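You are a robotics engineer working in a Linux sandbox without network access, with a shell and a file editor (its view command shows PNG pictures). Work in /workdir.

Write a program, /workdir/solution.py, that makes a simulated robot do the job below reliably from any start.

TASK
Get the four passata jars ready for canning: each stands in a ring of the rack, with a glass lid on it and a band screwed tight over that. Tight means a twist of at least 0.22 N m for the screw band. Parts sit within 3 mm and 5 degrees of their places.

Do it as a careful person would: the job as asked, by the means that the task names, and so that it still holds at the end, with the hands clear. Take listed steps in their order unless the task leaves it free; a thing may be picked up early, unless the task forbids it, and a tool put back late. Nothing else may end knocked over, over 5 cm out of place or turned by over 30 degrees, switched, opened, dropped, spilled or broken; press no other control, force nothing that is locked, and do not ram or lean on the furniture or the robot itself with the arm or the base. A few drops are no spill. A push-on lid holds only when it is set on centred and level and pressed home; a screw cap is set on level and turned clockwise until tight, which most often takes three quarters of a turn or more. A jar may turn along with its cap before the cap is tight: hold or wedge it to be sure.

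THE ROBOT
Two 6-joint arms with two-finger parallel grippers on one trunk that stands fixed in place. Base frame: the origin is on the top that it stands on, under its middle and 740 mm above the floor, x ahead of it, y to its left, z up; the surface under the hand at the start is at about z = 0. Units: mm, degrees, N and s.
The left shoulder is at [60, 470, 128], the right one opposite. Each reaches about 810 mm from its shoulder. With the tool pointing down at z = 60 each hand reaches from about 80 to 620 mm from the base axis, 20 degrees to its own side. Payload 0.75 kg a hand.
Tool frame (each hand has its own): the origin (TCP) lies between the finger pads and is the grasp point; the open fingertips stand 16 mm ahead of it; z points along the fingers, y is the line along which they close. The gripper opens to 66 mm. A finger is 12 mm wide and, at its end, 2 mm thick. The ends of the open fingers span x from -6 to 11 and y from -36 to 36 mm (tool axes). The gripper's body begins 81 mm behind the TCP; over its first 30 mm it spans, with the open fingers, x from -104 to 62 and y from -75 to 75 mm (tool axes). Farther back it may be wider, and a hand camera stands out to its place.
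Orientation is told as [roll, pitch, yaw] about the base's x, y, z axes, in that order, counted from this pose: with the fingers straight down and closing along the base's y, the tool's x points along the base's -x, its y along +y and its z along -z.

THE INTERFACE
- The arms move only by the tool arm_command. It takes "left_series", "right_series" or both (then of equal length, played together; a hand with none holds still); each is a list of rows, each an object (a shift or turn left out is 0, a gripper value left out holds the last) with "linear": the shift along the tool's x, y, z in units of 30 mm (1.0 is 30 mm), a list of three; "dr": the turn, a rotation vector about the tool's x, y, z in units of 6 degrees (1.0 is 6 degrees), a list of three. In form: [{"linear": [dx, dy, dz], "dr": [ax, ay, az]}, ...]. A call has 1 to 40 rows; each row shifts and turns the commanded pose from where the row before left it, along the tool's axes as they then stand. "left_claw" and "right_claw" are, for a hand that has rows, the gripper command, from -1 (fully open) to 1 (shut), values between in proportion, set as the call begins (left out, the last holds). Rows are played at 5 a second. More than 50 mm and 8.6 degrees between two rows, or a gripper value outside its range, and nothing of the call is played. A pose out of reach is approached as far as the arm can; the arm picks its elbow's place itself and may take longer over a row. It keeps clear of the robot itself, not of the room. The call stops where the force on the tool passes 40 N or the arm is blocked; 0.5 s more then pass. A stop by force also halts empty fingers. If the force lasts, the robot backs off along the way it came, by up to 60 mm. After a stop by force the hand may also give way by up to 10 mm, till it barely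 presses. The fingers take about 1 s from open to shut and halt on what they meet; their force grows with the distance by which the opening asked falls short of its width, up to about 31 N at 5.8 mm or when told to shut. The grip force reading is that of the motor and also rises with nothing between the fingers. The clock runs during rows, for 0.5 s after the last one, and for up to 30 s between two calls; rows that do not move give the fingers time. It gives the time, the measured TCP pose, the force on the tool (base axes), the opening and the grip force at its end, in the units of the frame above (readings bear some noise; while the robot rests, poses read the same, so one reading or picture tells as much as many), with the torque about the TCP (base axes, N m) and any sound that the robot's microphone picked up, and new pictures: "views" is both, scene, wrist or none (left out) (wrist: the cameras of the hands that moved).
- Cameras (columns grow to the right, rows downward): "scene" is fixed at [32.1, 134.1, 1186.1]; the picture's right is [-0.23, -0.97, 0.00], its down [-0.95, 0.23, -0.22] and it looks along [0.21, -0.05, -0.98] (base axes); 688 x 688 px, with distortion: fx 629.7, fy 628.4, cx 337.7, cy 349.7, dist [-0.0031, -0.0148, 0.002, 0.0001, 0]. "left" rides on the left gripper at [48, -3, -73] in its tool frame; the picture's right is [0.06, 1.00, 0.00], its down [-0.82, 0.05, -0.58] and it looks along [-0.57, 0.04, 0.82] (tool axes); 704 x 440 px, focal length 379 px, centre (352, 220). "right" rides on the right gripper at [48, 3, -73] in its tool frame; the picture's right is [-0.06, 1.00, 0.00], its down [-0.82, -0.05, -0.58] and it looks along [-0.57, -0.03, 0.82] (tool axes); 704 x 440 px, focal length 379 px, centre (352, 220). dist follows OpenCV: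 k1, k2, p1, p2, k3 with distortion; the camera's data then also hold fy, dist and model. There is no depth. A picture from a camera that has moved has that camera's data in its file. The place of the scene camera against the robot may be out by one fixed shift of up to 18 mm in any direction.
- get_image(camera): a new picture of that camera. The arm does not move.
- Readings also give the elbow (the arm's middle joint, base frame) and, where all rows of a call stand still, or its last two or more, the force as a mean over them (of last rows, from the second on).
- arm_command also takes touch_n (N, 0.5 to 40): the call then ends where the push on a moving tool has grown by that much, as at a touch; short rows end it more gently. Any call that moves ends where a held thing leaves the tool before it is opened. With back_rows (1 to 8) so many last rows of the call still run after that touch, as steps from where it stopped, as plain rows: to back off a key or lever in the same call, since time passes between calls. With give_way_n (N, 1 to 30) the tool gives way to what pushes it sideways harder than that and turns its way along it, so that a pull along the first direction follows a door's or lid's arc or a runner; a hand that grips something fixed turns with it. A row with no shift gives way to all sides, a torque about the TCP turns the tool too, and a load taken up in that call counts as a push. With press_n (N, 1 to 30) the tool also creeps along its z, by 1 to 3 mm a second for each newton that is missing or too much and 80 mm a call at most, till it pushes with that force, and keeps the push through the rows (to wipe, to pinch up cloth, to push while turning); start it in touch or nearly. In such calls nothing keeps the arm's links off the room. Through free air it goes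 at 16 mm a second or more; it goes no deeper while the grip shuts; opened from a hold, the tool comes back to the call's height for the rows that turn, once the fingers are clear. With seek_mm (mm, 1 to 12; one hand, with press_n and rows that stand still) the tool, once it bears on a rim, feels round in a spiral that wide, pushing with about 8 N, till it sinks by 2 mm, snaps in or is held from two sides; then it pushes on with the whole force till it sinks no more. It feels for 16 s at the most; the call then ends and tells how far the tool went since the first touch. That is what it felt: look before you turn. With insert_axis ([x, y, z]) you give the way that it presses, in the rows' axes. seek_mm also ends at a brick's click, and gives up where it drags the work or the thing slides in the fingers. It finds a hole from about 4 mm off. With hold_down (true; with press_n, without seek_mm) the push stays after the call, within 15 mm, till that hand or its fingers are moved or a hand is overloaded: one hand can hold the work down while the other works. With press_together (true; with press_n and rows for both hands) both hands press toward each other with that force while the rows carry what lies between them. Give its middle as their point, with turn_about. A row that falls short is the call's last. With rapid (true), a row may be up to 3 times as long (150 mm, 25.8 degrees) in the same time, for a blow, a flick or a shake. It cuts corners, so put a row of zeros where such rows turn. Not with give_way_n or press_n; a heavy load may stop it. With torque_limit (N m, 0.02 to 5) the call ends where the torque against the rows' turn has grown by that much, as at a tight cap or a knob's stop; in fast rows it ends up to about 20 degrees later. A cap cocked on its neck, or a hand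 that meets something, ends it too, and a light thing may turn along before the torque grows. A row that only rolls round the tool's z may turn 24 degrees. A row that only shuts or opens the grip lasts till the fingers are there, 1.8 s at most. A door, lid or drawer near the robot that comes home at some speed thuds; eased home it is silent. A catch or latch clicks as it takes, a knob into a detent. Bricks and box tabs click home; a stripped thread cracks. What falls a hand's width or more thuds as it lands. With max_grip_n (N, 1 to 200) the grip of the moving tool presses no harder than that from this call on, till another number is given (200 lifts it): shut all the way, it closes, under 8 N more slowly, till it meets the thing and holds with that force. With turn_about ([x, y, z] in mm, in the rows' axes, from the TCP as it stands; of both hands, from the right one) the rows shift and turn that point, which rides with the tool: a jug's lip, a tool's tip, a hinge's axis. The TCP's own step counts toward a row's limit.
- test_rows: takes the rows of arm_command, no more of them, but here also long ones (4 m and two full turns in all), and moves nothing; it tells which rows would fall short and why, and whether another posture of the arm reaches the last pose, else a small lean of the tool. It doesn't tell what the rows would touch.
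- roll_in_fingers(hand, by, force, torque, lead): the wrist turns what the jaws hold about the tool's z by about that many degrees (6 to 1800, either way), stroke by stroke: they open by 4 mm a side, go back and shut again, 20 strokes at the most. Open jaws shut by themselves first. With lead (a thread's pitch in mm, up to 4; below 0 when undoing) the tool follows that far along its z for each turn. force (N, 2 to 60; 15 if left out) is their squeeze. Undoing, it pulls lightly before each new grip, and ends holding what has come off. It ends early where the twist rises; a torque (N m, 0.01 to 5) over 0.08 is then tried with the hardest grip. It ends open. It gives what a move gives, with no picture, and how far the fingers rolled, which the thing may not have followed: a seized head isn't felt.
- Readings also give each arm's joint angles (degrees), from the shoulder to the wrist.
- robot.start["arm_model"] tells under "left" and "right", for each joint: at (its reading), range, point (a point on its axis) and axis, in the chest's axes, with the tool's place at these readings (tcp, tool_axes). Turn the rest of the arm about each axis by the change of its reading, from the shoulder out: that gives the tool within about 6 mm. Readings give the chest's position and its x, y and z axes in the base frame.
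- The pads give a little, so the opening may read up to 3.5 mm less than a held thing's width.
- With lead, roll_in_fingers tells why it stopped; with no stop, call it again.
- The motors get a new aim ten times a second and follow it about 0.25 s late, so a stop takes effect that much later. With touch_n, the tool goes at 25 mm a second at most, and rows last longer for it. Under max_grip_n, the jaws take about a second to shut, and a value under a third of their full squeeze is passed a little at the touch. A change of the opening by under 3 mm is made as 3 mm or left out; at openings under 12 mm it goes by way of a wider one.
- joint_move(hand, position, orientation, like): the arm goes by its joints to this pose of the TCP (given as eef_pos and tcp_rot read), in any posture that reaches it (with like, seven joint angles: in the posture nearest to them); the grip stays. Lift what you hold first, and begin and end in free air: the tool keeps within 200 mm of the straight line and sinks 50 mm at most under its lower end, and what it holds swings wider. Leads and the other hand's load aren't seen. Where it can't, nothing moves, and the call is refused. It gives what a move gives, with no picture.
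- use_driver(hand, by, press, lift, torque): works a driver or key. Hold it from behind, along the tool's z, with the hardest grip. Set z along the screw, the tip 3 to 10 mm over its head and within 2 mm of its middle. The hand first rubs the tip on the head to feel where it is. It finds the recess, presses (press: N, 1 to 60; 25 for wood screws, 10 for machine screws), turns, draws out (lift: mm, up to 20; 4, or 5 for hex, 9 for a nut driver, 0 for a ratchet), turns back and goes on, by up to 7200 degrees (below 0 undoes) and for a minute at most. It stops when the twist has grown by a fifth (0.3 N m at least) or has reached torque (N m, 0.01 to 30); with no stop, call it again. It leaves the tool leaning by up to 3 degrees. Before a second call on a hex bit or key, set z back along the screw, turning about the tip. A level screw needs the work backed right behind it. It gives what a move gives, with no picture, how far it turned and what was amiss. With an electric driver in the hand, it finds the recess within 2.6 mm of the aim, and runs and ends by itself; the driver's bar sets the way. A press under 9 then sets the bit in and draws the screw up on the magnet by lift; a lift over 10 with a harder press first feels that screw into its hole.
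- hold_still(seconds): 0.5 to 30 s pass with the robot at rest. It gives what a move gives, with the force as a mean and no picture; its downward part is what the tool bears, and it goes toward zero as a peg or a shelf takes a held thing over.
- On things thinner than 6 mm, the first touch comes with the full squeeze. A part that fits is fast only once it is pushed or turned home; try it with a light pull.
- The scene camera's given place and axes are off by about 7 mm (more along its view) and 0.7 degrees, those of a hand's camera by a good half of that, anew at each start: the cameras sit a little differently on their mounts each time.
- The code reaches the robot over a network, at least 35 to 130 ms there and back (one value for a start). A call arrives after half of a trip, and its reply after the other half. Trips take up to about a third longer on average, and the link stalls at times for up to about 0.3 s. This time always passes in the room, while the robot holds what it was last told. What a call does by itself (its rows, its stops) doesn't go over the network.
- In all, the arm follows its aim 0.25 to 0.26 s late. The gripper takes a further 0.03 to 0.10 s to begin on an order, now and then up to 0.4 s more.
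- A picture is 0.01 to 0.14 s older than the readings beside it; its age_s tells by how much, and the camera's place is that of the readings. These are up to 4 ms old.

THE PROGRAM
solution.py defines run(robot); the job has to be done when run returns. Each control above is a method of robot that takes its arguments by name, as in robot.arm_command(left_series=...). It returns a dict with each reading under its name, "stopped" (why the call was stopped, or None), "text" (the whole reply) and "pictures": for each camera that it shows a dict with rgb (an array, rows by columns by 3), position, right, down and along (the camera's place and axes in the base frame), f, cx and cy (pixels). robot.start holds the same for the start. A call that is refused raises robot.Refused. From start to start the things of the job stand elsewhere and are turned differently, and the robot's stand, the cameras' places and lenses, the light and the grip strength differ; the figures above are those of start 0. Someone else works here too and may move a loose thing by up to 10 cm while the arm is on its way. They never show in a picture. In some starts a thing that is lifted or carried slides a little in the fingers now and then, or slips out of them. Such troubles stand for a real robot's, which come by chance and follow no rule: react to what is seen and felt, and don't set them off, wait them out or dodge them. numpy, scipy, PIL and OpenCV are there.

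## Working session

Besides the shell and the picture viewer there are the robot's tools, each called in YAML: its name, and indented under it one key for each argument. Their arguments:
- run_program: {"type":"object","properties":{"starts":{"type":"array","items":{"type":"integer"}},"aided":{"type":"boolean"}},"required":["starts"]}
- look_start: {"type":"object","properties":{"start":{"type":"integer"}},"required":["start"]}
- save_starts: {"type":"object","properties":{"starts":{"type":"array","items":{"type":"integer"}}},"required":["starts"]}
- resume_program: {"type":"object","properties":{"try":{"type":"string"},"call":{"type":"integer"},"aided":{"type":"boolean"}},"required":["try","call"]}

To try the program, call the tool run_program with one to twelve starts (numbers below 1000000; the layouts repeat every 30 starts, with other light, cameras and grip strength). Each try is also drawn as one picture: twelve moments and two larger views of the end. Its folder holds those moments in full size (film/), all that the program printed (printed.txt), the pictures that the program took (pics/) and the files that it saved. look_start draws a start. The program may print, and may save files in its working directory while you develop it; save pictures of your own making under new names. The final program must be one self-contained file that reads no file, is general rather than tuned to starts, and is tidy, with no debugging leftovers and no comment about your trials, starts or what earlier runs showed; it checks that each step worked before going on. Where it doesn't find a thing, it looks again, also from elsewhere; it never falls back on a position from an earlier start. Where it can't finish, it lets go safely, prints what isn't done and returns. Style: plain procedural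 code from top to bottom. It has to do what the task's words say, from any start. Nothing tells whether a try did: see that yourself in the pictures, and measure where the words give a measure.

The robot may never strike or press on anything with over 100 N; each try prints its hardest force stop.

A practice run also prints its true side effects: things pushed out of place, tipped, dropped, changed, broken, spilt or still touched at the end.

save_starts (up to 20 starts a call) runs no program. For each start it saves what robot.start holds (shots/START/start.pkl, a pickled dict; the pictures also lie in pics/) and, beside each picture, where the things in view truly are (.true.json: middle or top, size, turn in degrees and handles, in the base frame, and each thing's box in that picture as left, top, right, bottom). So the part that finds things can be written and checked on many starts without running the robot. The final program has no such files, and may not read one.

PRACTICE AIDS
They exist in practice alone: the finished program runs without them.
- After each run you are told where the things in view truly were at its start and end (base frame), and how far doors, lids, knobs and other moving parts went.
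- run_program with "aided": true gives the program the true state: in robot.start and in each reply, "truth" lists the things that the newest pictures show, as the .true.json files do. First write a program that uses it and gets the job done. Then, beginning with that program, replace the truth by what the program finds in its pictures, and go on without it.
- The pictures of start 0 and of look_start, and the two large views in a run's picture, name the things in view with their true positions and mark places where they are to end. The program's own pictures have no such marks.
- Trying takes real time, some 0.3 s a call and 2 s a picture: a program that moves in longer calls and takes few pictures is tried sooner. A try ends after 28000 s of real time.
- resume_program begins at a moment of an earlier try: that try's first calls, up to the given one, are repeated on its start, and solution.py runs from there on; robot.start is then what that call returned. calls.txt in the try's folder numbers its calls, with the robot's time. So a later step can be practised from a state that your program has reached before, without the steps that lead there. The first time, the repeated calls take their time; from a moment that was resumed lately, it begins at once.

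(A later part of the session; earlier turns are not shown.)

```bash
cd /workdir; ls src dev; cat dev/build.sh; wc -l src/*.py solution.py; diff -r src /tmp/src_032 && echo same; ls runs | tail -15
```

```text
dev:
base0.py
bias.py
build.sh
bundle.py
bundle2.py
cal1.pkl
cal1.py
cal2.py
cal3.py
cal4.py
calib.pkl
cont.sh
cover.py
crop2.py
crops.py
data.py
edges.py
edit.py
final.py
g1.py
grid.py
harness.py
hull.npy
hull.py
lay.py
lib.py
mk.sh
mont.py
mot0.py
mover.py
off4.py
parts.pkl
plan.py
polar.py
pr.sh
replay.py
res.py
resume.py
settle.py
show.py
state_021_start45_1172.pkl
state_021_start45_352.pkl
state_025_start30_308.pkl
t1.py
t10.py
t11.py
t12.py
t13.py
t14.py
t15.py
t16.py
t17.py
t2.py
t3.py
t4.py
t5.py
t6.py
t7.py
t8.py
t9.py
tail.py
util.py
why.py

src:
p1_kin.py
p2_motion.py
p3_view.py
p4_parts.py
p5_space.py
p6_survey.py
p7_carry.py
p8_job.py
p9_run.py
#!/bin/bash
# build.sh            -> clean solution;  build.sh dev < tail -> with harness and tail
cd /workdir; cat src/p*.py > solution.py
if [ "$1" = dev ]; then cat dev/harness.py - >> solution.py; fi
python3 -m py_compile solution.py
   140 src/p1_kin.py
   133 src/p2_motion.py
   145 src/p3_view.py
   211 src/p4_parts.py
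   230 src/p5_space.py
    62 src/p6_survey.py
   280 src/p7_carry.py
   326 src/p8_job.py
   195 src/p9_run.py
  1806 solution.py
  3528 total
same
031_start81
031_start82
031_start83
032_start113
032_start84
032_start85
032_start86
032_start87
032_start88
032_start89
032_start90
032_start91
032_start92
032_start93
032_start94
```

```bash
cd /workdir; cat src/p1_kin.py src/p2_motion.py src/p3_view.py
```

```text
"""Closes four passata jars with glass lids and screw bands and stands them in the canning rack.

Each arm first calibrates itself against the holes of the rack. Then every jar is brought to a free
spot that both arms reach, gets its lid and band, is tightened while the other hand holds it, and is
stood in a ring. After a step that went wrong the hands are emptied, lost parts are looked for, and a
fallen jar is stood up again.

Lengths are in mm, forces in N, torques in N m; angles are radians unless named.
"""
from contextlib import suppress
from types import SimpleNamespace

import cv2
import numpy as np
from scipy.optimize import least_squares
from scipy.spatial.transform import Rotation

DEG = np.pi / 180
UP = np.array([0.0, 0.0, 1.0])

# The arm: link lengths, joint ranges, and how its soft joints give (per N m) and stick.
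UPPER_ARM = np.array([59.55, 0.0, 300.0])
FOREARM = 300.0
HAND = 199.7
WRIST_TO_TOOL = np.array([[0.0, 0, 1], [0, 1, 0], [-1, 0, 0]])
JOINT_MIN = np.array([-165, -98, 22, -165, -98, -168]) * DEG
JOINT_MAX = np.array([165, 68, 172, 165, 120, 168]) * DEG
GIVE = np.array([0.15, 0.15, 0.16, 1.1, 0.7, 0.0]) * DEG
STICK = np.array([0.23, 0.58, 0.45, 0.12, 0.09, 0.32]) * DEG

# How far the arm may differ from its readings: joint zeros, base shift and tilt, camera shift and turn.
ERROR_SPREAD = np.r_[np.array([1, 0.7, 0.7, 3, 2.5, 2]) * DEG, 8, 5, 2, [0.6 * DEG] * 2, [4] * 3, [0.4 * DEG] * 3]


class Trouble(Exception):
    """A step did not work out. Its further arguments are parts that have to be looked for."""


# ---------------------------------------------------------------- kinematics

def about_x(a):
    return np.array([[1, 0, 0], [0, np.cos(a), -np.sin(a)], [0, np.sin(a), np.cos(a)]])


def about_y(a):
    return np.array([[np.cos(a), 0, np.sin(a)], [0, 1, 0], [-np.sin(a), 0, np.cos(a)]])


def about_z(a):
    return np.array([[np.cos(a), -np.sin(a), 0], [np.sin(a), np.cos(a), 0], [0, 0, 1]])


def turn_matrix(vector):
    return Rotation.from_rotvec(vector).as_matrix()


def turn_vector(matrix):
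    return Rotation.from_matrix(matrix).as_rotvec()


def length(v):
    return np.linalg.norm(v, axis=-1)


def wrapped(angle, period=2 * np.pi):
    return (angle + period / 2) % period - period / 2


def at_height(point, z):
    return np.array([point[0], point[1], z], float)


FINGERS_DOWN = np.diag([-1.0, 1.0, -1.0])


def chain(arm, q):
    """Tool place and axes as the robot reckons them, with a point on and the direction of each joint axis."""
    upper = about_z(q[0]) @ about_y(q[1])
    fore = upper @ about_y(q[2] - np.pi / 2) @ about_x(q[3])
    hand = fore @ about_y(q[4]) @ about_x(q[5])
    elbow = arm.shoulder + upper @ UPPER_ARM
    wrist = elbow + fore[:, 0] * FOREARM
    points = np.array([arm.shoulder, arm.shoulder, elbow, wrist, wrist, wrist])
    axes = np.array([UP, upper[:, 1], upper[:, 1], fore[:, 0], fore[:, 1], hand[:, 0]])
    return wrist + hand[:, 0] * HAND, hand @ WRIST_TO_TOOL, points, axes


def tool_pose(arm, q=None):
    """Where the tool truly is at these joint readings (the present ones by default)."""
    P, R = chain(arm, (arm.q if q is None else q) + arm.error[:6])[:2]
    tilt = about_x(arm.error[9]) @ about_y(arm.error[10])
    return arm.shoulder + arm.error[6:9] + tilt @ (P - arm.shoulder), tilt @ R


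def camera_pose(arm, q=None):
    P, R = tool_pose(arm, q)
    return P + R @ (arm.lens + arm.error[11:14]), R @ turn_matrix(arm.error[14:]) @ arm.lens_axes


def joints_for(arm, P, R):
    """Joint readings that truly put the tool at this pose, or None where it is out of reach."""
    tilt = about_x(arm.error[9]) @ about_y(arm.error[10])
    R = tilt.T @ R
    wrist = tilt.T @ (P - arm.shoulder - arm.error[6:9]) - R[:, 2] * HAND
    upper, crook = length(UPPER_ARM), np.arctan2(UPPER_ARM[0], UPPER_ARM[2])
    cosine = (wrist @ wrist - upper ** 2 - FOREARM ** 2) / (2 * upper * FOREARM)
    if abs(cosine) > 1:
        return None
    bend = np.arccos(cosine)
    q0 = np.arctan2(wrist[1], wrist[0])
    q1 = np.arctan2(length(wrist[:2]), wrist[2]) - np.arctan2(FOREARM * np.sin(bend), upper + FOREARM * cosine) - crook
    q2 = bend + crook
    M = (about_z(q0) @ about_y(q1 + q2 - np.pi / 2)).T @ R @ WRIST_TO_TOOL.T
    side = -1 if M[2, 0] > 0 else 1
    q3 = np.arctan2(side * M[1, 0], -side * M[2, 0])
    q4 = side * np.arccos(np.clip(M[0, 0], -1, 1))
    q5 = np.arctan2(side * M[0, 1], side * M[0, 2])
    q = np.array([q0, q1, q2, q3, q4, q5]) - arm.error[:6]
    return q if np.all((q > JOINT_MIN) & (q < JOINT_MAX)) else None


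def heading(arm, P):
    return np.arctan2(P[1] - arm.shoulder[1], P[0] - arm.shoulder[0])


def hand_axes(arm, P, roll=0.0, lean=0.0):
    """Fingers down at P, leaning away from the camera's side, then turned clockwise from the line of the arm."""
    return about_z(heading(arm, P) - roll) @ about_y(-lean) @ FINGERS_DOWN


def joint_loads(arm, q):
    """Torque on each joint from the weight of the arm and from the downward load on its tool."""
    P, R, points, axes = chain(arm, q)
    shoulder, elbow, wrist = points[1:4]
    weights = [(7.8, shoulder + 0.7 * (elbow - shoulder), 2), (7.4, elbow + 0.65 * (wrist - elbow), 3),
               (6.9, wrist + 84 * R[:, 2] - 9 * R[:, 0], 6), (arm.load, P, 6)]
    torque = np.zeros(6)
    for weight, place, carried_by in weights:
        torque[:carried_by] += np.sum(np.cross(place - points, -weight * UP / 1000) * axes, axis=1)[:carried_by]
    return torque


# ---------------------------------------------------------------- moving

def new_arm(robot, name):
    sign = 1 if name == 'right' else -1
    arm = SimpleNamespace(robot=robot, name=name, sign=sign, shoulder=np.array([60.0, -470 * sign, 128]),
                          error=np.zeros(len(ERROR_SPREAD)), bias=np.zeros(6), load=0.0, command=None,
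                          opening=66.0, held=None)
    take_readings(arm, robot.start)
    P, R = chain(arm, arm.q)[:2]
    picture = robot.start['pictures'][name]
    arm.lens = R.T @ (np.array(picture['position']) - P)
    arm.lens_axes = R.T @ picture_axes(picture)
    return arm


def take_readings(arm, reply):
    """Keeps the readings of a reply; the joint angles are refined with the finer reading of the tool's pose."""
    a = np.array(reply[arm.name + '_joint angles']) * DEG
    q = a[[0, 1, 3, 4, 5, 6]] * [arm.sign, 1, 1, arm.sign, 1, arm.sign]
    P, R, points, axes = chain(arm, q)
    read_axes = Rotation.from_euler('xyz', reply[arm.name + '_tcp_rot'], degrees=True).as_matrix() @ FINGERS_DOWN
    slopes = np.vstack([np.cross(axes, P - points).T / 100, axes.T, np.eye(6)])
    misses = np.r_[(reply[arm.name + '_eef_pos'] - P) / 100, turn_vector(read_axes @ R.T), np.zeros(6)]
    arm.q = q + np.linalg.lstsq(slopes, misses, rcond=None)[0]
    arm.gap = reply[arm.name + '_finger_gap']
    arm.twist = arm.sign * (reply['right_ft_torque'][2] - reply['left_ft_torque'][2]) / 2
    arm.stopped = reply.get('stopped')
    if not arm.stopped and 'out of reach' in reply.get('text', ''):
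        arm.stopped = 'a pose was out of reach'


def aim_for(arm, q):
    """The joint command under which the soft arm comes to rest at q."""
    return q - GIVE * joint_loads(arm, q) - arm.bias


def swing_to(arm, q):
    """Lets the robot go to q by its joints, after which the pose that rows start from is known."""
    aim = aim_for(arm, q)
    P, R = chain(arm, aim)[:2]
    like = np.insert(aim * [arm.sign, 1, 1, arm.sign, 1, arm.sign], 2, 0) / DEG
    angles = Rotation.from_matrix(R @ FINGERS_DOWN).as_euler('xyz', degrees=True)
    reply = arm.robot.joint_move(hand=arm.name, position=P.tolist(), orientation=angles.tolist(), like=like.tolist())
    take_readings(arm, reply)
    arm.command = (P, R)


def play(arm, aims, **options):
    """Sends joint commands as rows. Returns False where the robot stopped early."""
    if arm.command is None:
        with suppress(arm.robot.Refused):
            swing_to(arm, arm.q)
    rows = []
    P, R = arm.command or chain(arm, arm.q)[:2]
    for aim in aims:
        to_P, to_R = chain(arm, aim)[:2]
        parts = int(max(length(to_P - P) / 48, length(turn_vector(R.T @ to_R)) / (8.4 * DEG))) + 1
        shift, turn = (to_P - P) / parts, turn_vector(R.T @ to_R) / parts
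        for _ in range(parts):
            rows.append({'linear': (R.T @ shift / 30).tolist(), 'dr': (turn / (6 * DEG)).tolist()})
            R = R @ turn_matrix(turn)
        P, R = to_P, to_R
    for first in range(0, len(rows), 40):
        take_readings(arm, arm.robot.arm_command(**{arm.name + '_series': rows[first:first + 40]}, **options))
        if arm.stopped:
            arm.command = None
            return False
    arm.command = arm.command and (P, R)
    return True


def follow(arm, path, **options):
    """Runs through joint positions, leading each joint by its friction, and comes to rest at the last."""
    aims, before, lead = [], arm.q, np.zeros(6)
    for q in path:
        lead = np.where(abs(q - before) > 1e-4, np.clip((q - before) / 5e-4, -1, 1), lead)
        aims.append(aim_for(arm, q) + STICK * lead)
        before = q
    return play(arm, aims + [aims[-1]] * 2 + [aim_for(arm, path[-1])], **options)


def eased(steps):
    t = np.linspace(0, 1, int(np.ceil(1.5 * max(steps, 0.5))) + 1)[1:]
    return t * t * (3 - 2 * t)


def joint_path(arm, start, goal, speed=45.0):
    """Even turns of all joints; speed is in mm a row."""
    poses = [chain(arm, start + t * (goal - start)) for t in np.linspace(0, 1, 7)]
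    way = sum(length(b[0] - a[0]) for a, b in zip(poses, poses[1:]))
    turn = sum(length(turn_vector(a[1].T @ b[1])) for a, b in zip(poses, poses[1:]))
    return [start + t * (goal - start) for t in eased(max(way / speed, turn / (8 * DEG)))]


def line_path(arm, P, R=None, speed=15.0):
    """A straight line of the tool from where it is; speed is in mm a row."""
    from_P, from_R = tool_pose(arm)
    turn = np.zeros(3) if R is None else turn_vector(R @ from_R.T)
    path = [joints_for(arm, from_P + t * (P - from_P), turn_matrix(t * turn) @ from_R)
            for t in eased(max(length(P - from_P) / speed, length(turn) / (8 * DEG)))]
    if any(q is None for q in path):
        raise Trouble('the %s arm cannot reach %s' % (arm.name, np.round(P)))
    return path


def move(arm, path):
    if not follow(arm, path):
        raise Trouble('the %s arm was stopped: %s' % (arm.name, arm.stopped))


def step_to(arm, P, R=None, speed=10.0):
    """A straight move through free air, from which it is learnt how far the joints trail. Returns the miss."""
    path = line_path(arm, P, R, speed)
    move(arm, path)
    arm.bias = np.clip(arm.bias + 0.6 * (arm.q - path[-1]), -1.1 * DEG, 1.1 * DEG)
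    return length(tool_pose(arm)[0] - P)


def settle(arm, P, R, within=1.5, speed=10.0):
    """Goes to a pose in free air and corrects its place until the readings agree, asking less at each try."""
    for attempt in range(7):
        if step_to(arm, P, None if attempt else R, speed) < within * (1 + attempt / 4):
            break


def set_fingers(arm, opening, force=200):
    """Opens or shuts the fingers to this width, with this force at most, and waits for them."""
    rows = [{'linear': [0, 0, 0], 'dr': [0, 0, 0]}] * (3 + int(abs(opening - arm.gap) / 12))
    order = {arm.name + '_series': rows, arm.name + '_claw': 1 - opening / 33, 'max_grip_n': force}
    take_readings(arm, arm.robot.arm_command(**order))
    arm.opening = opening


# ---------------------------------------------------------------- pictures

def picture_axes(picture):
    return Rotation.from_matrix(np.column_stack([picture[k] for k in ('right', 'down', 'along')])).as_matrix()


def new_view(picture, position, axes):
    return SimpleNamespace(rgb=np.asarray(picture['rgb'], np.float32), position=position, axes=axes,
                           focal=picture['f'], centre=np.array([picture['cx'], picture['cy']]) - 0.5)


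def hand_view(arm):
    return new_view(arm.robot.get_image(camera=arm.name)['pictures'][arm.name], *camera_pose(arm))


def project(view, points):
    """Pixels of points in the base frame."""
    local = (points - view.position) @ view.axes
    return np.clip(local[..., :2] / np.maximum(local[..., 2:], 1e-3), -1.3, 1.3) * view.focal + view.centre


def sample(image, pixels, outside=0.0):
    """Values of an image at a two-dimensional array of pixels."""
    return cv2.remap(image, pixels.astype(np.float32), None, cv2.INTER_LINEAR, borderValue=[outside] * 4)


def plane_grid(low, high, z, step):
    x, y = np.meshgrid(np.arange(low[0], high[0], step), np.arange(low[1], high[1], step), indexing='ij')
    return np.stack([x, y, np.full(x.shape, float(z))], axis=-1)


def circle(radius, count):
    a = np.linspace(0, 2 * np.pi, count, endpoint=False)
    return radius * np.column_stack([np.cos(a), np.sin(a), np.zeros(count)])


def ring_mean(image, inner, outer, step):
    """Mean of a top view over a ring round each of its points."""
    n = int(outer / step) + 1
    r = np.hypot(*np.mgrid[-n:n + 1, -n:n + 1]) * step
    kernel = (np.clip((outer - r) / step + 0.5, 0, 1) * np.clip((r - inner) / step + 0.5 + (inner == 0), 0, 1))
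    return cv2.filter2D(image, -1, (kernel / kernel.sum()).astype(np.float32), borderType=cv2.BORDER_CONSTANT)


def peaks(score, least, apart):
    """Indices of the local maxima of a score, the best first."""
    tops = np.argwhere((score >= cv2.dilate(score, np.ones((2 * apart + 1,) * 2))) & (score > least))
    return tops[np.argsort(-score[tuple(tops.T)])]


# ---------------------------------------------------------------- the rack

RACK_RADIUS = 102.0
PLATE_TOP = 6.0
HOLE_PITCH = 18.0
RING_PLACES = 46.0 * np.array([[1, 1, 0], [1, -1, 0], [-1, 1, 0], [-1, -1, 0]])


def plate_likeness(view):
    """Near 1 on bright steel, near 0 on the blue table and on the dark robot."""
    red, blue = view.rgb[..., 0], view.rgb[..., 2]
    return np.clip((red - 0.6 * blue) / (0.25 * np.percentile(blue, 75)) - 0.5, 0, 1).astype(np.float32)


def rack_candidates(view):
    """Rough places of bright discs of the rack's size, the likeliest first."""
    grid = plane_grid((-100, -450), (650, 450), PLATE_TOP, 4)
    plate = sample(plate_likeness(view), project(view, grid))
    score = ring_mean(plate, 0, 95, 4) - 1.5 * ring_mean(plate, 110, 130, 4)
    return [grid[tuple(i)] * [1, 1, 0] for i in peaks(score * (grid[..., 0] < 480), 0.1, 15)[:3]]


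def hole_centres(view, near):
    """Centres of dark dots with bright steel all round them, on the plane of the rack's plate."""
    grid = plane_grid(near[:2] - 170, near[:2] + 170, PLATE_TOP, 0.7)
    top = sample(np.ascontiguousarray(view.rgb[..., 0]), project(view, grid))
    rim = np.zeros((21, 21), np.uint8)
    cv2.circle(rim, (10, 10), 10, 1)
    smooth = cv2.GaussianBlur(top, (0, 0), 2.0)
    steel = cv2.erode(smooth, rim)
    contrast = (steel - smooth) / (steel + 30)
    centres = []
    for i, j in peaks(contrast, 0.25, 10):
        window = np.s_[max(i - 9, 0):i + 10, max(j - 9, 0):j + 10]
        weight = np.clip(0.85 * steel[i, j] - top[window], 0, 0.4 * steel[i, j])
        weight *= length(grid[window] - grid[i, j]) < 6.3
        if weight.any():
            centres.append(np.tensordot(weight, grid[window], 2) / weight.sum())
    return np.reshape(centres, (-1, 3))


def grow_lattice(dots, seed, yaw):
    """Numbers the dots by row and column, spreading out from one of them. Returns the numbers and which fit."""
    steps = dots - dots[seed]
    turned = steps @ about_z(yaw)[:2, :2]
    close = (length(steps) > 0.7 * HOLE_PITCH) & (length(steps) < 1.25 * HOLE_PITCH)
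    if close.sum() < 3:
        return turned, np.zeros(len(dots), bool)
    skew = np.angle(np.exp(4j * np.arctan2(turned[close, 1], turned[close, 0])).sum()) / 4
    index = turned @ about_z(skew)[:2, :2] / length(steps[close]).mean()
    for reach in (1.6, 2.4, 3.3, 4.5, 6, 12, 12):
        fits = (length(index - np.round(index)) < 0.27) & (length(index) < reach)
        if fits.sum() < 10:
            terms = np.column_stack([steps, np.ones(len(dots))])
            index = terms @ np.linalg.lstsq(terms[fits], np.round(index[fits]), rcond=None)[0]
        else:
            mapping = cv2.findHomography(steps[fits], np.round(index[fits]), cv2.LMEDS)[0]
            if mapping is None:
                break
            index = cv2.perspectiveTransform(steps[None], mapping)[0]
    return np.round(index), (length(index - np.round(index)) < 0.08) & (length(index) < 11)


def see_rack(view, near, yaw):
    """The rack's middle and axes in the camera's frame, from its grid of holes; None where they don't show."""
    dots = hole_centres(view, near)
    if len(dots) < 12:
        return None
    seeds = np.argsort(-(length(dots[:, None] - dots) < 2.3 * HOLE_PITCH).sum(axis=1))[:6]
    index, fits = max((grow_lattice(dots[:, :2], seed, yaw) for seed in seeds), key=lambda found: found[1].sum())
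    index, pixels = index[fits], project(view, dots[fits])
    if len(np.unique(index, axis=0)) < 12 or np.ptp(index, axis=0).min() < 3:
        return None
    mapping = cv2.findHomography(index, pixels)[0]
    plate, outline = plate_likeness(view), circle(1 / HOLE_PITCH, 90)[None, :, :2]
    choices = []
    for middle in plane_grid(index.max(axis=0) - 5.5, index.min(axis=0) + 6, 0, 1).reshape(-1, 3)[:, :2]:
        inside, outside = (sample(plate, cv2.perspectiveTransform(middle + outline * r, mapping), np.nan)
                           for r in (RACK_RADIUS - 5, RACK_RADIUS + 5))
        choices.append((np.nansum(inside - outside) - 5 * np.sum(length(index - middle) > 5), *middle))
    if not choices or max(choices)[0] < 8:
        return None
    holes = np.column_stack([(index - max(choices)[1:]) * HOLE_PITCH, np.full(len(index), PLATE_TOP)])
    rays = (pixels - view.centre) / view.focal
    turn, shift = turn_vector(view.axes.T @ about_z(yaw)), view.axes.T @ (near - view.position)
    for _ in range(4):
        _, turn, shift = cv2.solvePnP(holes, rays, np.eye(3), None, turn.copy(), shift.copy(), True)
        miss = length(cv2.projectPoints(holes, turn, shift, np.eye(3), None)[0][:, 0] - rays) * view.focal
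        good = miss < max(0.25, 2.2 * np.median(miss))
        holes, rays = holes[good], rays[good]
    if len(holes) < 10 or np.median(miss) > 0.5:
        return None
    return SimpleNamespace(middle=shift.ravel(), axes=turn_matrix(turn.ravel()), holes=len(holes), miss=np.median(miss))
```

```bash
cd /workdir; cat src/p4_parts.py src/p5_space.py
```

```text
# ---------------------------------------------------------------- the parts

# Each edge is an arc round the part's axis: radius, depth under its top, bearings from the camera's side
# in degrees, the colour that changes there, whether that colour rises (1) or falls (-1) outwards, and
# whether it is the innermost such change rather than the strongest.
EDGES = {'jar': [(20.2, -0.1, (0, 55), 'red', -1, True), (20.2, 13.8, (105, 180), 'red', -1, True)],
         'lid': [(22.3, 8.1, (0, 52), 'red', 1, True), (22.6, 3.1, (85, 180), 'glass', -1, False)],
         'lid head-on': [(22.6, 3.1, (0, 180), 'glass', -1, False)],
         'band': [(19.0, -0.1, (0, 75), 'warm', 1, False), (25.9, 0.9, (115, 180), 'warm', -1, False)]}
HEIGHTS = {'jar': 95.0, 'lid': 16.0, 'band': 21.0}
PART_RADIUS = 28.0
PASSATA_MIDDLE = 43.0

# The height of a jar's top with the lid on, with the band laid on, and with the band screwed down.
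LID_ON, BAND_ON, BAND_DOWN = 104.0, 109.0, 103.0


def colours(view):
    """Maps of the colours that tell the parts from the blue table."""
    r, g, b = np.moveaxis(view.rgb, -1, 0)
    return {'red': (r - g) / (r + g + 20), 'gold': 2 * (np.minimum(r, g) - b) / (r + g + 20),
            'blue': (b - r) / (b + r + 20), 'pale': g / 255, 'warm': (r - b) / 255,
            'glass': (5 * g - 2 * r - 2 * b) / 255}


def step_up(image, low, high):
    return np.clip((image - low) / (high - low), 0, 1).astype(np.float32)


def table_likeness(colour):
    """Near 1 where the picture shows the blue table, judged against the table's own hue in it."""
    bluish = colour['blue'][(colour['blue'] > 0.06) & (colour['pale'] > 0.35)]
    hue = np.median(bluish) if bluish.size > 5000 else 0.2
    return step_up(colour['blue'], 0.4 * hue, 0.6 * hue)


def part_evidence(view, low, high, floor, step):
    """For each kind, a top view of how much the picture speaks for (up to 1) or against one standing there."""
    colour = colours(view)
    table = table_likeness(colour)
    light = np.median(colour['pale'][table > 0.9]) if table.mean() > 0.02 else 0.6
    red, gold = step_up(colour['red'], 0.15, 0.35), step_up(colour['gold'], 0.15, 0.35)
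    pale = step_up(colour['pale'] / light, 1.0, 1.15) * (1 - table) * (1 - step_up(colour['gold'], 0.08, 0.16))
    pixels = {z: project(view, plane_grid(low, high, floor + z, step)) for z in (13, 21, 45, 80)}

    def mean(image, z, inner, outer):
        return ring_mean(sample(image, pixels[z]), inner, outer, step)

    def verdict(likeness, around, bare):
        return step_up(likeness, 0.55, 1) * step_up(around, 0.15, 0.4) - step_up(bare, 0.4, 0.8)

    jar = 0.6 * mean(red, 80, 0, 20) + 0.2 * mean(red, 45, 0, 22) + 0.2 * mean(red, 13, 0, 22) \
        - 0.3 * mean(red, 80, 26, 34)
    lid = mean(pale, 13, 0, 22) - mean(pale, 13, 27, 35)
    band = mean(gold, 21, 19, 25) - 0.5 * mean(gold, 21, 0, 16) - 0.5 * mean(gold, 21, 28, 33)
    return {'jar': verdict(jar + 0.15, mean(table, 80, 32, 50), mean(table, 80, 0, 18)),
            'lid': verdict(lid, mean(table, 13, 28, 40), mean(table, 13, 0, 18)),
            'band': verdict(band + 0.15, mean(table, 21, 30, 45), mean(table, 21, 20, 25))}


def spot_parts(views, low, high, floor=0.0, step=3.0):
    """The parts that these pictures show at a floor's height between two corners, the surest first."""
    evidence = [part_evidence(view, low, high, floor, step) for view in views]
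    found = []
    for kind, height in HEIGHTS.items():
        score = sum(e[kind] for e in evidence)
        for index in peaks(score, 0.25, int(30 / step)):
            found.append(SimpleNamespace(kind=kind, place=at_height(low + index * step, floor + height), height=height,
                                         score=score[tuple(index)], stage='open' if kind == 'jar' else 'loose',
                                         lifted=False, lying=None, ring=None, setbacks=0))
    parts = []
    for part in sorted(found, key=lambda p: -p.score):
        if all(length(part.place[:2] - other.place[:2]) > 35 for other in parts):
            parts.append(part)
    return parts


def head_on(camera, top, axis):
    """Whether a part is seen so nearly along its axis that a lid would hide its gasket."""
    return (camera - top) @ axis > np.cos(12 * DEG) * length(camera - top)


def arc_directions(view, top, axis, first, last, step):
    """Directions from a part's axis, to both sides, between two bearings from the camera's side."""
    toward = np.cross(axis, np.cross(view.position - top, axis))
    toward /= length(toward)
    a = np.arange(first + step / 2, last, step) * DEG
    a = np.r_[a, -a][:, None]
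    return np.cos(a) * toward + np.sin(a) * np.cross(axis, toward)


def edge_scores(view, colour, edges, tops, axis):
    """For each of these places of a part's top, the share of its arcs that fall on an edge of the right sort."""
    rises = []
    for radius, depth, bearings, name, sense, _ in edges:
        outward = arc_directions(view, tops.mean(axis=0), axis, *bearings, 9)
        inner, outer = (sample(colour[name], project(view, tops[:, None] - depth * axis + outward * r), np.nan)
                        for r in (radius - 0.8, radius + 0.8))
        rises.append(np.nan_to_num(sense * (outer - inner)))
    return step_up(np.hstack(rises), 0.01, 0.12).mean(axis=1)


def edge_points(view, colour, edges, top, axis, width):
    """Rays through the edges near the arcs of a part, with the radius and depth of each one's arc."""
    offsets = np.arange(-width - 1, width + 1, 0.1)
    found = []
    for radius, depth, bearings, name, sense, innermost in edges:
        outward = arc_directions(view, top, axis, *bearings, 4)
        points = top - depth * axis + outward[:, None] * (radius + offsets[:, None])
        profile = cv2.GaussianBlur(sample(colour[name], project(view, points), np.nan), (15, 1), 3)
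        rise = np.nan_to_num(sense * (profile[:, 8:] - profile[:, :-8]))[:, 6:-6]
        strong = (rise > 0.45 * rise.max(axis=1, keepdims=True)) & (rise >= cv2.dilate(rise, np.ones((1, 9))))
        for row, best in enumerate(strong.argmax(axis=1) if innermost else rise.argmax(axis=1)):
            found.append((*(points[row, best + 10] - view.position), radius, depth, rise[row, best] > 0.04))
    return np.array(found)


def fit_edges(view, colour, edges, top, axis):
    """The middle of a part's top and its axis, fitted to its edges, and the share of the edges that agree."""
    across = np.linalg.svd(axis[None])[2][1:]

    def pose(values):
        tilted = axis + values[3:] @ across
        return top + values[:3], tilted / length(tilted)

    def misses(values, points):
        middle, up = pose(values)
        rays, radii, depths = points[:, :3], points[:, 3], points[:, 4]
        along = ((middle - view.position) @ up - depths) / (rays @ up)
        off = length(view.position + rays * along[:, None] - (middle - depths[:, None] * up)) - radii
        return np.r_[off, values[:3] @ axis / 6, values[3:] / (3 * DEG)]

    values = np.zeros(5)
    for width in (1.5, 1.5, 1.0):
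        points = edge_points(view, colour, edges, *pose(values), width)
        clear = points[points[:, 5] > 0]
        if len(clear) < 12:
            return SimpleNamespace(top=top, axis=axis, share=0.0)
        values = least_squares(misses, values, args=(clear,), loss='cauchy', f_scale=0.2 * width,
                               x_scale=[1, 1, 1, 0.03, 0.03], max_nfev=15).x
    middle, up = pose(values)
    agreeing = np.sum(abs(misses(values, clear)[:-3]) < 0.35) if length(up - axis) < 15 * DEG else 0
    return SimpleNamespace(top=middle, axis=up, share=agreeing / len(points))


def fit_part(view, kind, top, shifts, axis=UP, tips=((0, 0, 0),)):
    """Fits a part to a picture, starting from the best few of these shifts of its top and turns of its axis.

    A rim looks alike in two tilts, so the fit nearer to the expected axis is preferred."""
    colour, axes = colours(view), turn_matrix(tips) @ axis
    edges = EDGES['lid head-on' if kind == 'lid' and head_on(view.position, top, axis) else kind]
    scores = np.array([edge_scores(view, colour, edges, top + shifts, tipped) for tipped in axes])
    scores -= 0.004 * length(shifts) + 0.2 * length(np.array(tips))[:, None]
    fits = []
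    while len(fits) < 4 and all(fit.share < 0.85 for fit in fits):
        i, j = np.unravel_index(scores.argmax(), scores.shape)
        fits.append(fit_edges(view, colour, edges, top + shifts[j], axes[i]))
        scores[:, length(shifts - shifts[j]) < 2.5] = -1
    return max(fits, key=lambda fit: fit.share - 0.3 * length(fit.axis - axis))


def level_shifts(reach, step=1.0):
    return plane_grid((-reach, -reach), (reach + step / 2,) * 2, 0, step).reshape(-1, 3)


def lying_scores(view, shares, middles, axis, closed):
    """For each of these places of its passata's middle, how far a picture agrees that a jar lies along a level axis."""
    aside = np.cross(axis, middles.mean(axis=0) - view.position)
    aside /= length(aside)
    facing = np.cross(axis, aside)

    def mean(name, radius, heights, bearings):
        rim = [radius * (np.cos(a) * facing + np.sin(a) * aside) for a in np.array(bearings) * DEG]
        points = np.array([point + (height - PASSATA_MIDDLE) * axis for point in rim for height in heights])
        return sample(shares[name], project(view, middles[:, None] + points)).mean(axis=1)

    def red_past_end(height):
        return np.minimum(mean('red', 20, (height,), (-30, 30)), mean('red', 20, (height,), (150, 210)))

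    across, sides = (-72, -35, 0, 35, 72), (-90, 90)
    body = mean('red', 22, (8, 25, 45, 66), across) - mean('red', 25.5, (8, 25, 66), sides) - red_past_end(2) / 2
    if closed:
        neck = mean('gold', 26, (84, 93, 101), across) - mean('gold', 26, (80,), (-30, 0, 30)) \
            - mean('gold', 28, (87, 99), sides)
    else:
        neck = mean('red', 17, (78,), across) - mean('red', 21, (76, 79), sides) - red_past_end(84.5) / 2
    return (neck + body) / 2 + np.minimum(neck, body) - 2 * mean('table', 20, (23, 48, 68, 76), (-50, 0, 50))


def fit_lying(views, near, closed):
    """The top and axis of a jar that lies on its side near a place, and how sure that is."""
    middles, axes = at_height(near, PART_RADIUS) + level_shifts(24, 1.5), circle(1, 90)
    scores = np.zeros((len(axes), len(middles)))
    for view in views:
        if np.all(abs(project(view, near) - view.centre) < view.centre + 80):
            colour = colours(view)
            shares = {name: step_up(colour[name], 0.15, 0.35) for name in ('gold', 'red')}
            shares['table'] = table_likeness(colour)
            scores += [lying_scores(view, shares, middles, axis, closed) for axis in axes]
    i, j = np.unravel_index(scores.argmax(), scores.shape)
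    top = middles[j] + ((BAND_DOWN if closed else HEIGHTS['jar']) - PASSATA_MIDDLE) * axes[i]
    return SimpleNamespace(top=top, axis=axes[i], score=scores[i, j])


def red_patches(views, low, high):
    """Places just above the table where these pictures agree that something red is."""
    grid = plane_grid(low, high, PART_RADIUS, 4)
    red = sum(sample(step_up(colours(view)['red'], 0.15, 0.35), project(view, grid)) for view in views)
    return [grid[tuple(i)] for i in peaks(ring_mean(red, 0, 36, 4), 0.8, 10)]


# ---------------------------------------------------------------- keeping clear

def hand_outline(opening):
    """Points on the hull of a hand in its tool frame: fingers, slide, camera, motor and wrist."""
    g = opening / 2
    corners = [((-4, 8), (g + 3,), (16,)), ((-11, 11), (g + 11,), (0,)), ((-18, 18), (g + 20,), (-20,)),
               ((-27, 27), (g + 28,), (-45,)), ((-22, 22), (40, 78), (-75, -102)), ((61,), (10,), (-75, -95)),
               ((-116, -80), (24,), (-97, -138)), ((-42, 25), (25,), (-100, -145)), ((-30, 30), (30,), (-190, -230))]
    return np.array([(x, side * y, z) for xs, ys, zs in corners for x in xs for y in ys for z in zs
                     for side in (-1, 1)], float)


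def hand_points(arm, P, R):
    """The hull of the hand, and of what it holds, at a pose."""
    points = hand_outline(arm.opening)
    if arm.held is not None:
        rim = circle(PART_RADIUS, 8) @ levelled(FINGERS_DOWN, arm.held.axis)
        points = np.vstack([points, arm.held.top - arm.held.part.height * arm.held.axis + rim])
    return P + points @ R.T


def clearance(points, columns):
    """Least distance of points from upright cylinders, given as rows of x, y, radius and height."""
    aside = length(points[:, None, :2] - columns[:, :2]) - columns[:, 2]
    above = points[:, 2:] - columns[:, 3]
    return (np.hypot(np.maximum(aside, 0), np.maximum(above, 0)) + np.minimum(np.maximum(aside, above), 0)).min()


def slope_columns(foot_points):
    """Cylinders that cover the leaflet, which leans back from its foot."""
    return [(x + back, y, 22, min(2.3 * back + 20, 270)) for x, y in foot_points for back in (22, 50, 80, 115, 155)]


def other_parts(table, part):
    """The parts that stand on the table, without this one and what lies on or under it."""
    return [p for p in table.parts if not p.lifted and (part is None or length((p.place - part.place)[:2]) > 20)]


def part_columns(table, but=None):
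    """Cylinders that cover the parts on the table."""
    columns = []
    for part in other_parts(table, but):
        if part.lying is None:
            columns.append((*part.place[:2], PART_RADIUS, part.place[2]))
        else:
            middles = [part.place - depth * part.lying for depth in (18, 52, 86)]
            columns += [(*middle[:2], PART_RADIUS + 4, 2 * PART_RADIUS) for middle in middles]
    return columns


def unclaimed(table, place, but=None):
    """Whether no known part, nor the mast or the leaflet, stands at a place."""
    columns = np.array([(0, 0, 54, 45)] + table.backdrop + part_columns(table, but))
    return clearance(at_height(place, 0)[None], columns) > 7


def obstacles(table, but=None):
    """What the hands keep off: the robot's mast and bases, the leaflet, the rack and the parts."""
    columns = [(0, 0, 54, 45), (0, 0, 36, 110), (-25, 0, 32, 250), (-70, 0, 45, 900)]
    for y in (-470, 470):
        columns += [(60, y, 104, 12), (60, y, 68, 170)]
    if table.surveys == 0:
        return np.array(columns + [(0, 0, 2000, 150)] + slope_columns((440, y) for y in range(-280, 420, 40)))
    rack = (*table.rack[:2], RACK_RADIUS + 5, 63)
    return np.array(columns + [rack] + table.backdrop + part_columns(table, but), float)


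def path_clearance(arm, path, columns):
    return min(clearance(hand_points(arm, *tool_pose(arm, q)), columns) for q in path)


def raised(arm, q, z):
    """The same pose of the tool at least this high, drawn in towards the shoulder as far as the reach asks."""
    P, R = tool_pose(arm, q)
    if P[2] >= z:
        return q
    for draw in np.arange(0, 0.5, 0.03):
        high = joints_for(arm, at_height(P + draw * (arm.shoulder - P), z), R)
        if high is not None:
            return high
    return q


def levelled(R, axis):
    """The nearest turn of the tool in which an axis that rides with it is upright."""
    return Rotation.align_vectors([UP], [R @ axis])[0].as_matrix() @ R


def kept_level(arm, q):
    """Joint positions near q in which what the hand holds stays upright."""
    P, R = tool_pose(arm, q)
    level = None if arm.held is None else joints_for(arm, P, levelled(R, arm.held.axis))
    return q if level is None or abs(level - q).max() > 1 else level


def travel(arm, goal, columns):
    """Goes to joint positions above the height of a jar, by the lowest way that keeps clear."""
    enough = min(22.0, path_clearance(arm, [arm.q, goal], columns) - 2)
    P, R = tool_pose(arm)
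    lowest = BAND_ON + 18 + P[2] - hand_points(arm, P, R)[:, 2].min()
    near = length(tool_pose(arm, goal)[0] - P) < 30
    speed, ways = 45 if arm.held is None else 30, []
    for z in [0] * int(near) + list(np.arange(lowest, 400, 35)):
        corners = [arm.q, raised(arm, arm.q, z), raised(arm, goal, z), goal]
        legs = [joint_path(arm, a, b, speed) for a, b in zip(corners, corners[1:]) if a is not b]
        path = [kept_level(arm, q) for leg in legs for q in leg][:-1] + [goal]
        ways.append((path_clearance(arm, path, columns), path))
        if ways[-1][0] >= enough:
            break
    move(arm, max(ways, key=lambda way: way[0])[1])


def pose_beside(arm, bearing, reach, z, roll=0.0, lean=0.0):
    """Joint positions with the tool at a bearing from the shoulder; bearings count towards the other arm."""
    P = at_height(arm.shoulder + about_z(arm.sign * bearing)[:, 0] * reach, z)
    return joints_for(arm, P, hand_axes(arm, P, arm.sign * roll, lean))


def resting_pose(arm):
    return pose_beside(arm, -15 * DEG, 230, 280)


def park(arm, table):
    """Brings an arm to rest. The joint move at the end clears the drift that rows add up to."""
    if abs(arm.q - resting_pose(arm)).max() > 5 * DEG:
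        travel(arm, resting_pose(arm), obstacles(table))
        swing_to(arm, resting_pose(arm))


def poses_facing(arm, table, target):
    """Joint positions from which the hand's camera looks at a point, all round it and in all turns."""
    columns = obstacles(table)
    sight = np.array([-np.sin(22 * DEG), 0, np.cos(22 * DEG)])
    poses = []
    for bearing in np.arange(0, 360, 30) * DEG:
        for slant, distance in ((8, 290), (24, 310), (38, 350), (48, 420)):
            ray = about_z(bearing) @ about_y(slant * DEG) @ -UP
            level = Rotation.align_vectors([ray], [FINGERS_DOWN @ sight])[0].as_matrix() @ FINGERS_DOWN
            for spin in np.arange(0, 360, 40) * DEG:
                R = turn_matrix(ray * spin) @ level
                P = target - ray * distance - R @ arm.lens
                q = joints_for(arm, P, R)
                if q is not None and q[1] > -55 * DEG and q[2] > 35 * DEG and abs(q[3]) < 45 * DEG and q[4] > 20 * DEG \
                        and clearance(hand_points(arm, P, R), columns) > 25:
                    poses.append(q)
    return poses


def joint_distance(a, b):
    return length((a - b) * [3, 2, 2, 2, 2, 0.6])


def views_of(arm, table, target, count):
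    """Yields pictures of a point: the first from near the present pose, the others from as far apart as can be."""
    poses, visited = poses_facing(arm, table, target), []
    while poses and len(visited) < count:
        novelty = [min(joint_distance(q, v) for v in visited) if visited else -joint_distance(q, arm.q) for q in poses]
        visited.append(poses.pop(int(np.argmax(novelty))))
        travel(arm, visited[-1], obstacles(table))
        yield hand_view(arm)


# ---------------------------------------------------------------- calibration

def sighting_miss(arm, q, seen, rack, yaw):
    """How far a sighting of the rack differs from what the arm's model gives, in units of its accuracy."""
    position, axes = camera_pose(arm, q)
    turn = turn_vector(axes @ seen.axes @ about_z(-yaw))
    turn[2] = wrapped(turn[2], np.pi / 2)
    return np.r_[(position + axes @ seen.middle - rack) / 0.3, turn / (0.08 * DEG)]


def fit_arms(arms, table, sightings):
    """Fits the errors of both arms and the place of the rack to the sightings. Returns each one's miss."""
    def misses(values):
        for arm, error in zip(arms, values[3:].reshape(len(arms), -1)):
            arm.error = error * ERROR_SPREAD
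        table.rack, table.yaw = at_height(values, 0), values[2] * DEG
        return np.concatenate([sighting_miss(*s, table.rack, table.yaw) for s in sightings] + [values[3:]])

    start = np.concatenate([table.rack[:2], [table.yaw / DEG]] + [arm.error / ERROR_SPREAD for arm in arms])
    fit = least_squares(misses, start, max_nfev=12)
    return length(misses(fit.x)[:6 * len(sightings)].reshape(-1, 6))


def find_rack(arms, table):
    """Looks over the table until the rack's holes are seen."""
    for bearing in (55, 35, 75):
        for arm in arms:
            travel(arm, pose_beside(arm, bearing * DEG, 330, 280), obstacles(table))
            view = hand_view(arm)
            for near in rack_candidates(view):
                seen = see_rack(view, near, 0.0)
                if seen is not None:
                    axes = view.axes @ seen.axes
                    table.rack = at_height(view.position + view.axes @ seen.middle, 0)
                    table.yaw = np.arctan2(axes[1, 0], axes[0, 0])
                    return arm
            park(arm, table)
    raise Trouble('the rack was not found')


def sight_rack(arm, table):
    """Seven sightings of the rack from differing poses."""
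    sightings = []
    for view in views_of(arm, table, table.rack, 11):
        seen = see_rack(view, table.rack, table.yaw)
        if seen is not None:
            sightings.append((arm, arm.q, seen))
        if len(sightings) == 7:
            break
    park(arm, table)
    return sightings


def calibrate(arms, table):
    """Finds how each arm and its camera differ from their readings, and where the rack stands."""
    for _ in range(3):
        first = find_rack(arms, table)
        sightings = [s for arm in sorted(arms, key=lambda a: a is not first) for s in sight_rack(arm, table)]
        while all(sum(s[0] is arm for s in sightings) >= 5 for arm in arms):
            misses = fit_arms(arms, table, sightings)
            if misses.max() < 6:
                return
            del sightings[int(np.argmax(misses))]
        for arm in arms:
            arm.error = np.zeros(len(ERROR_SPREAD))
    raise Trouble('the arms could not be calibrated on the rack')
```

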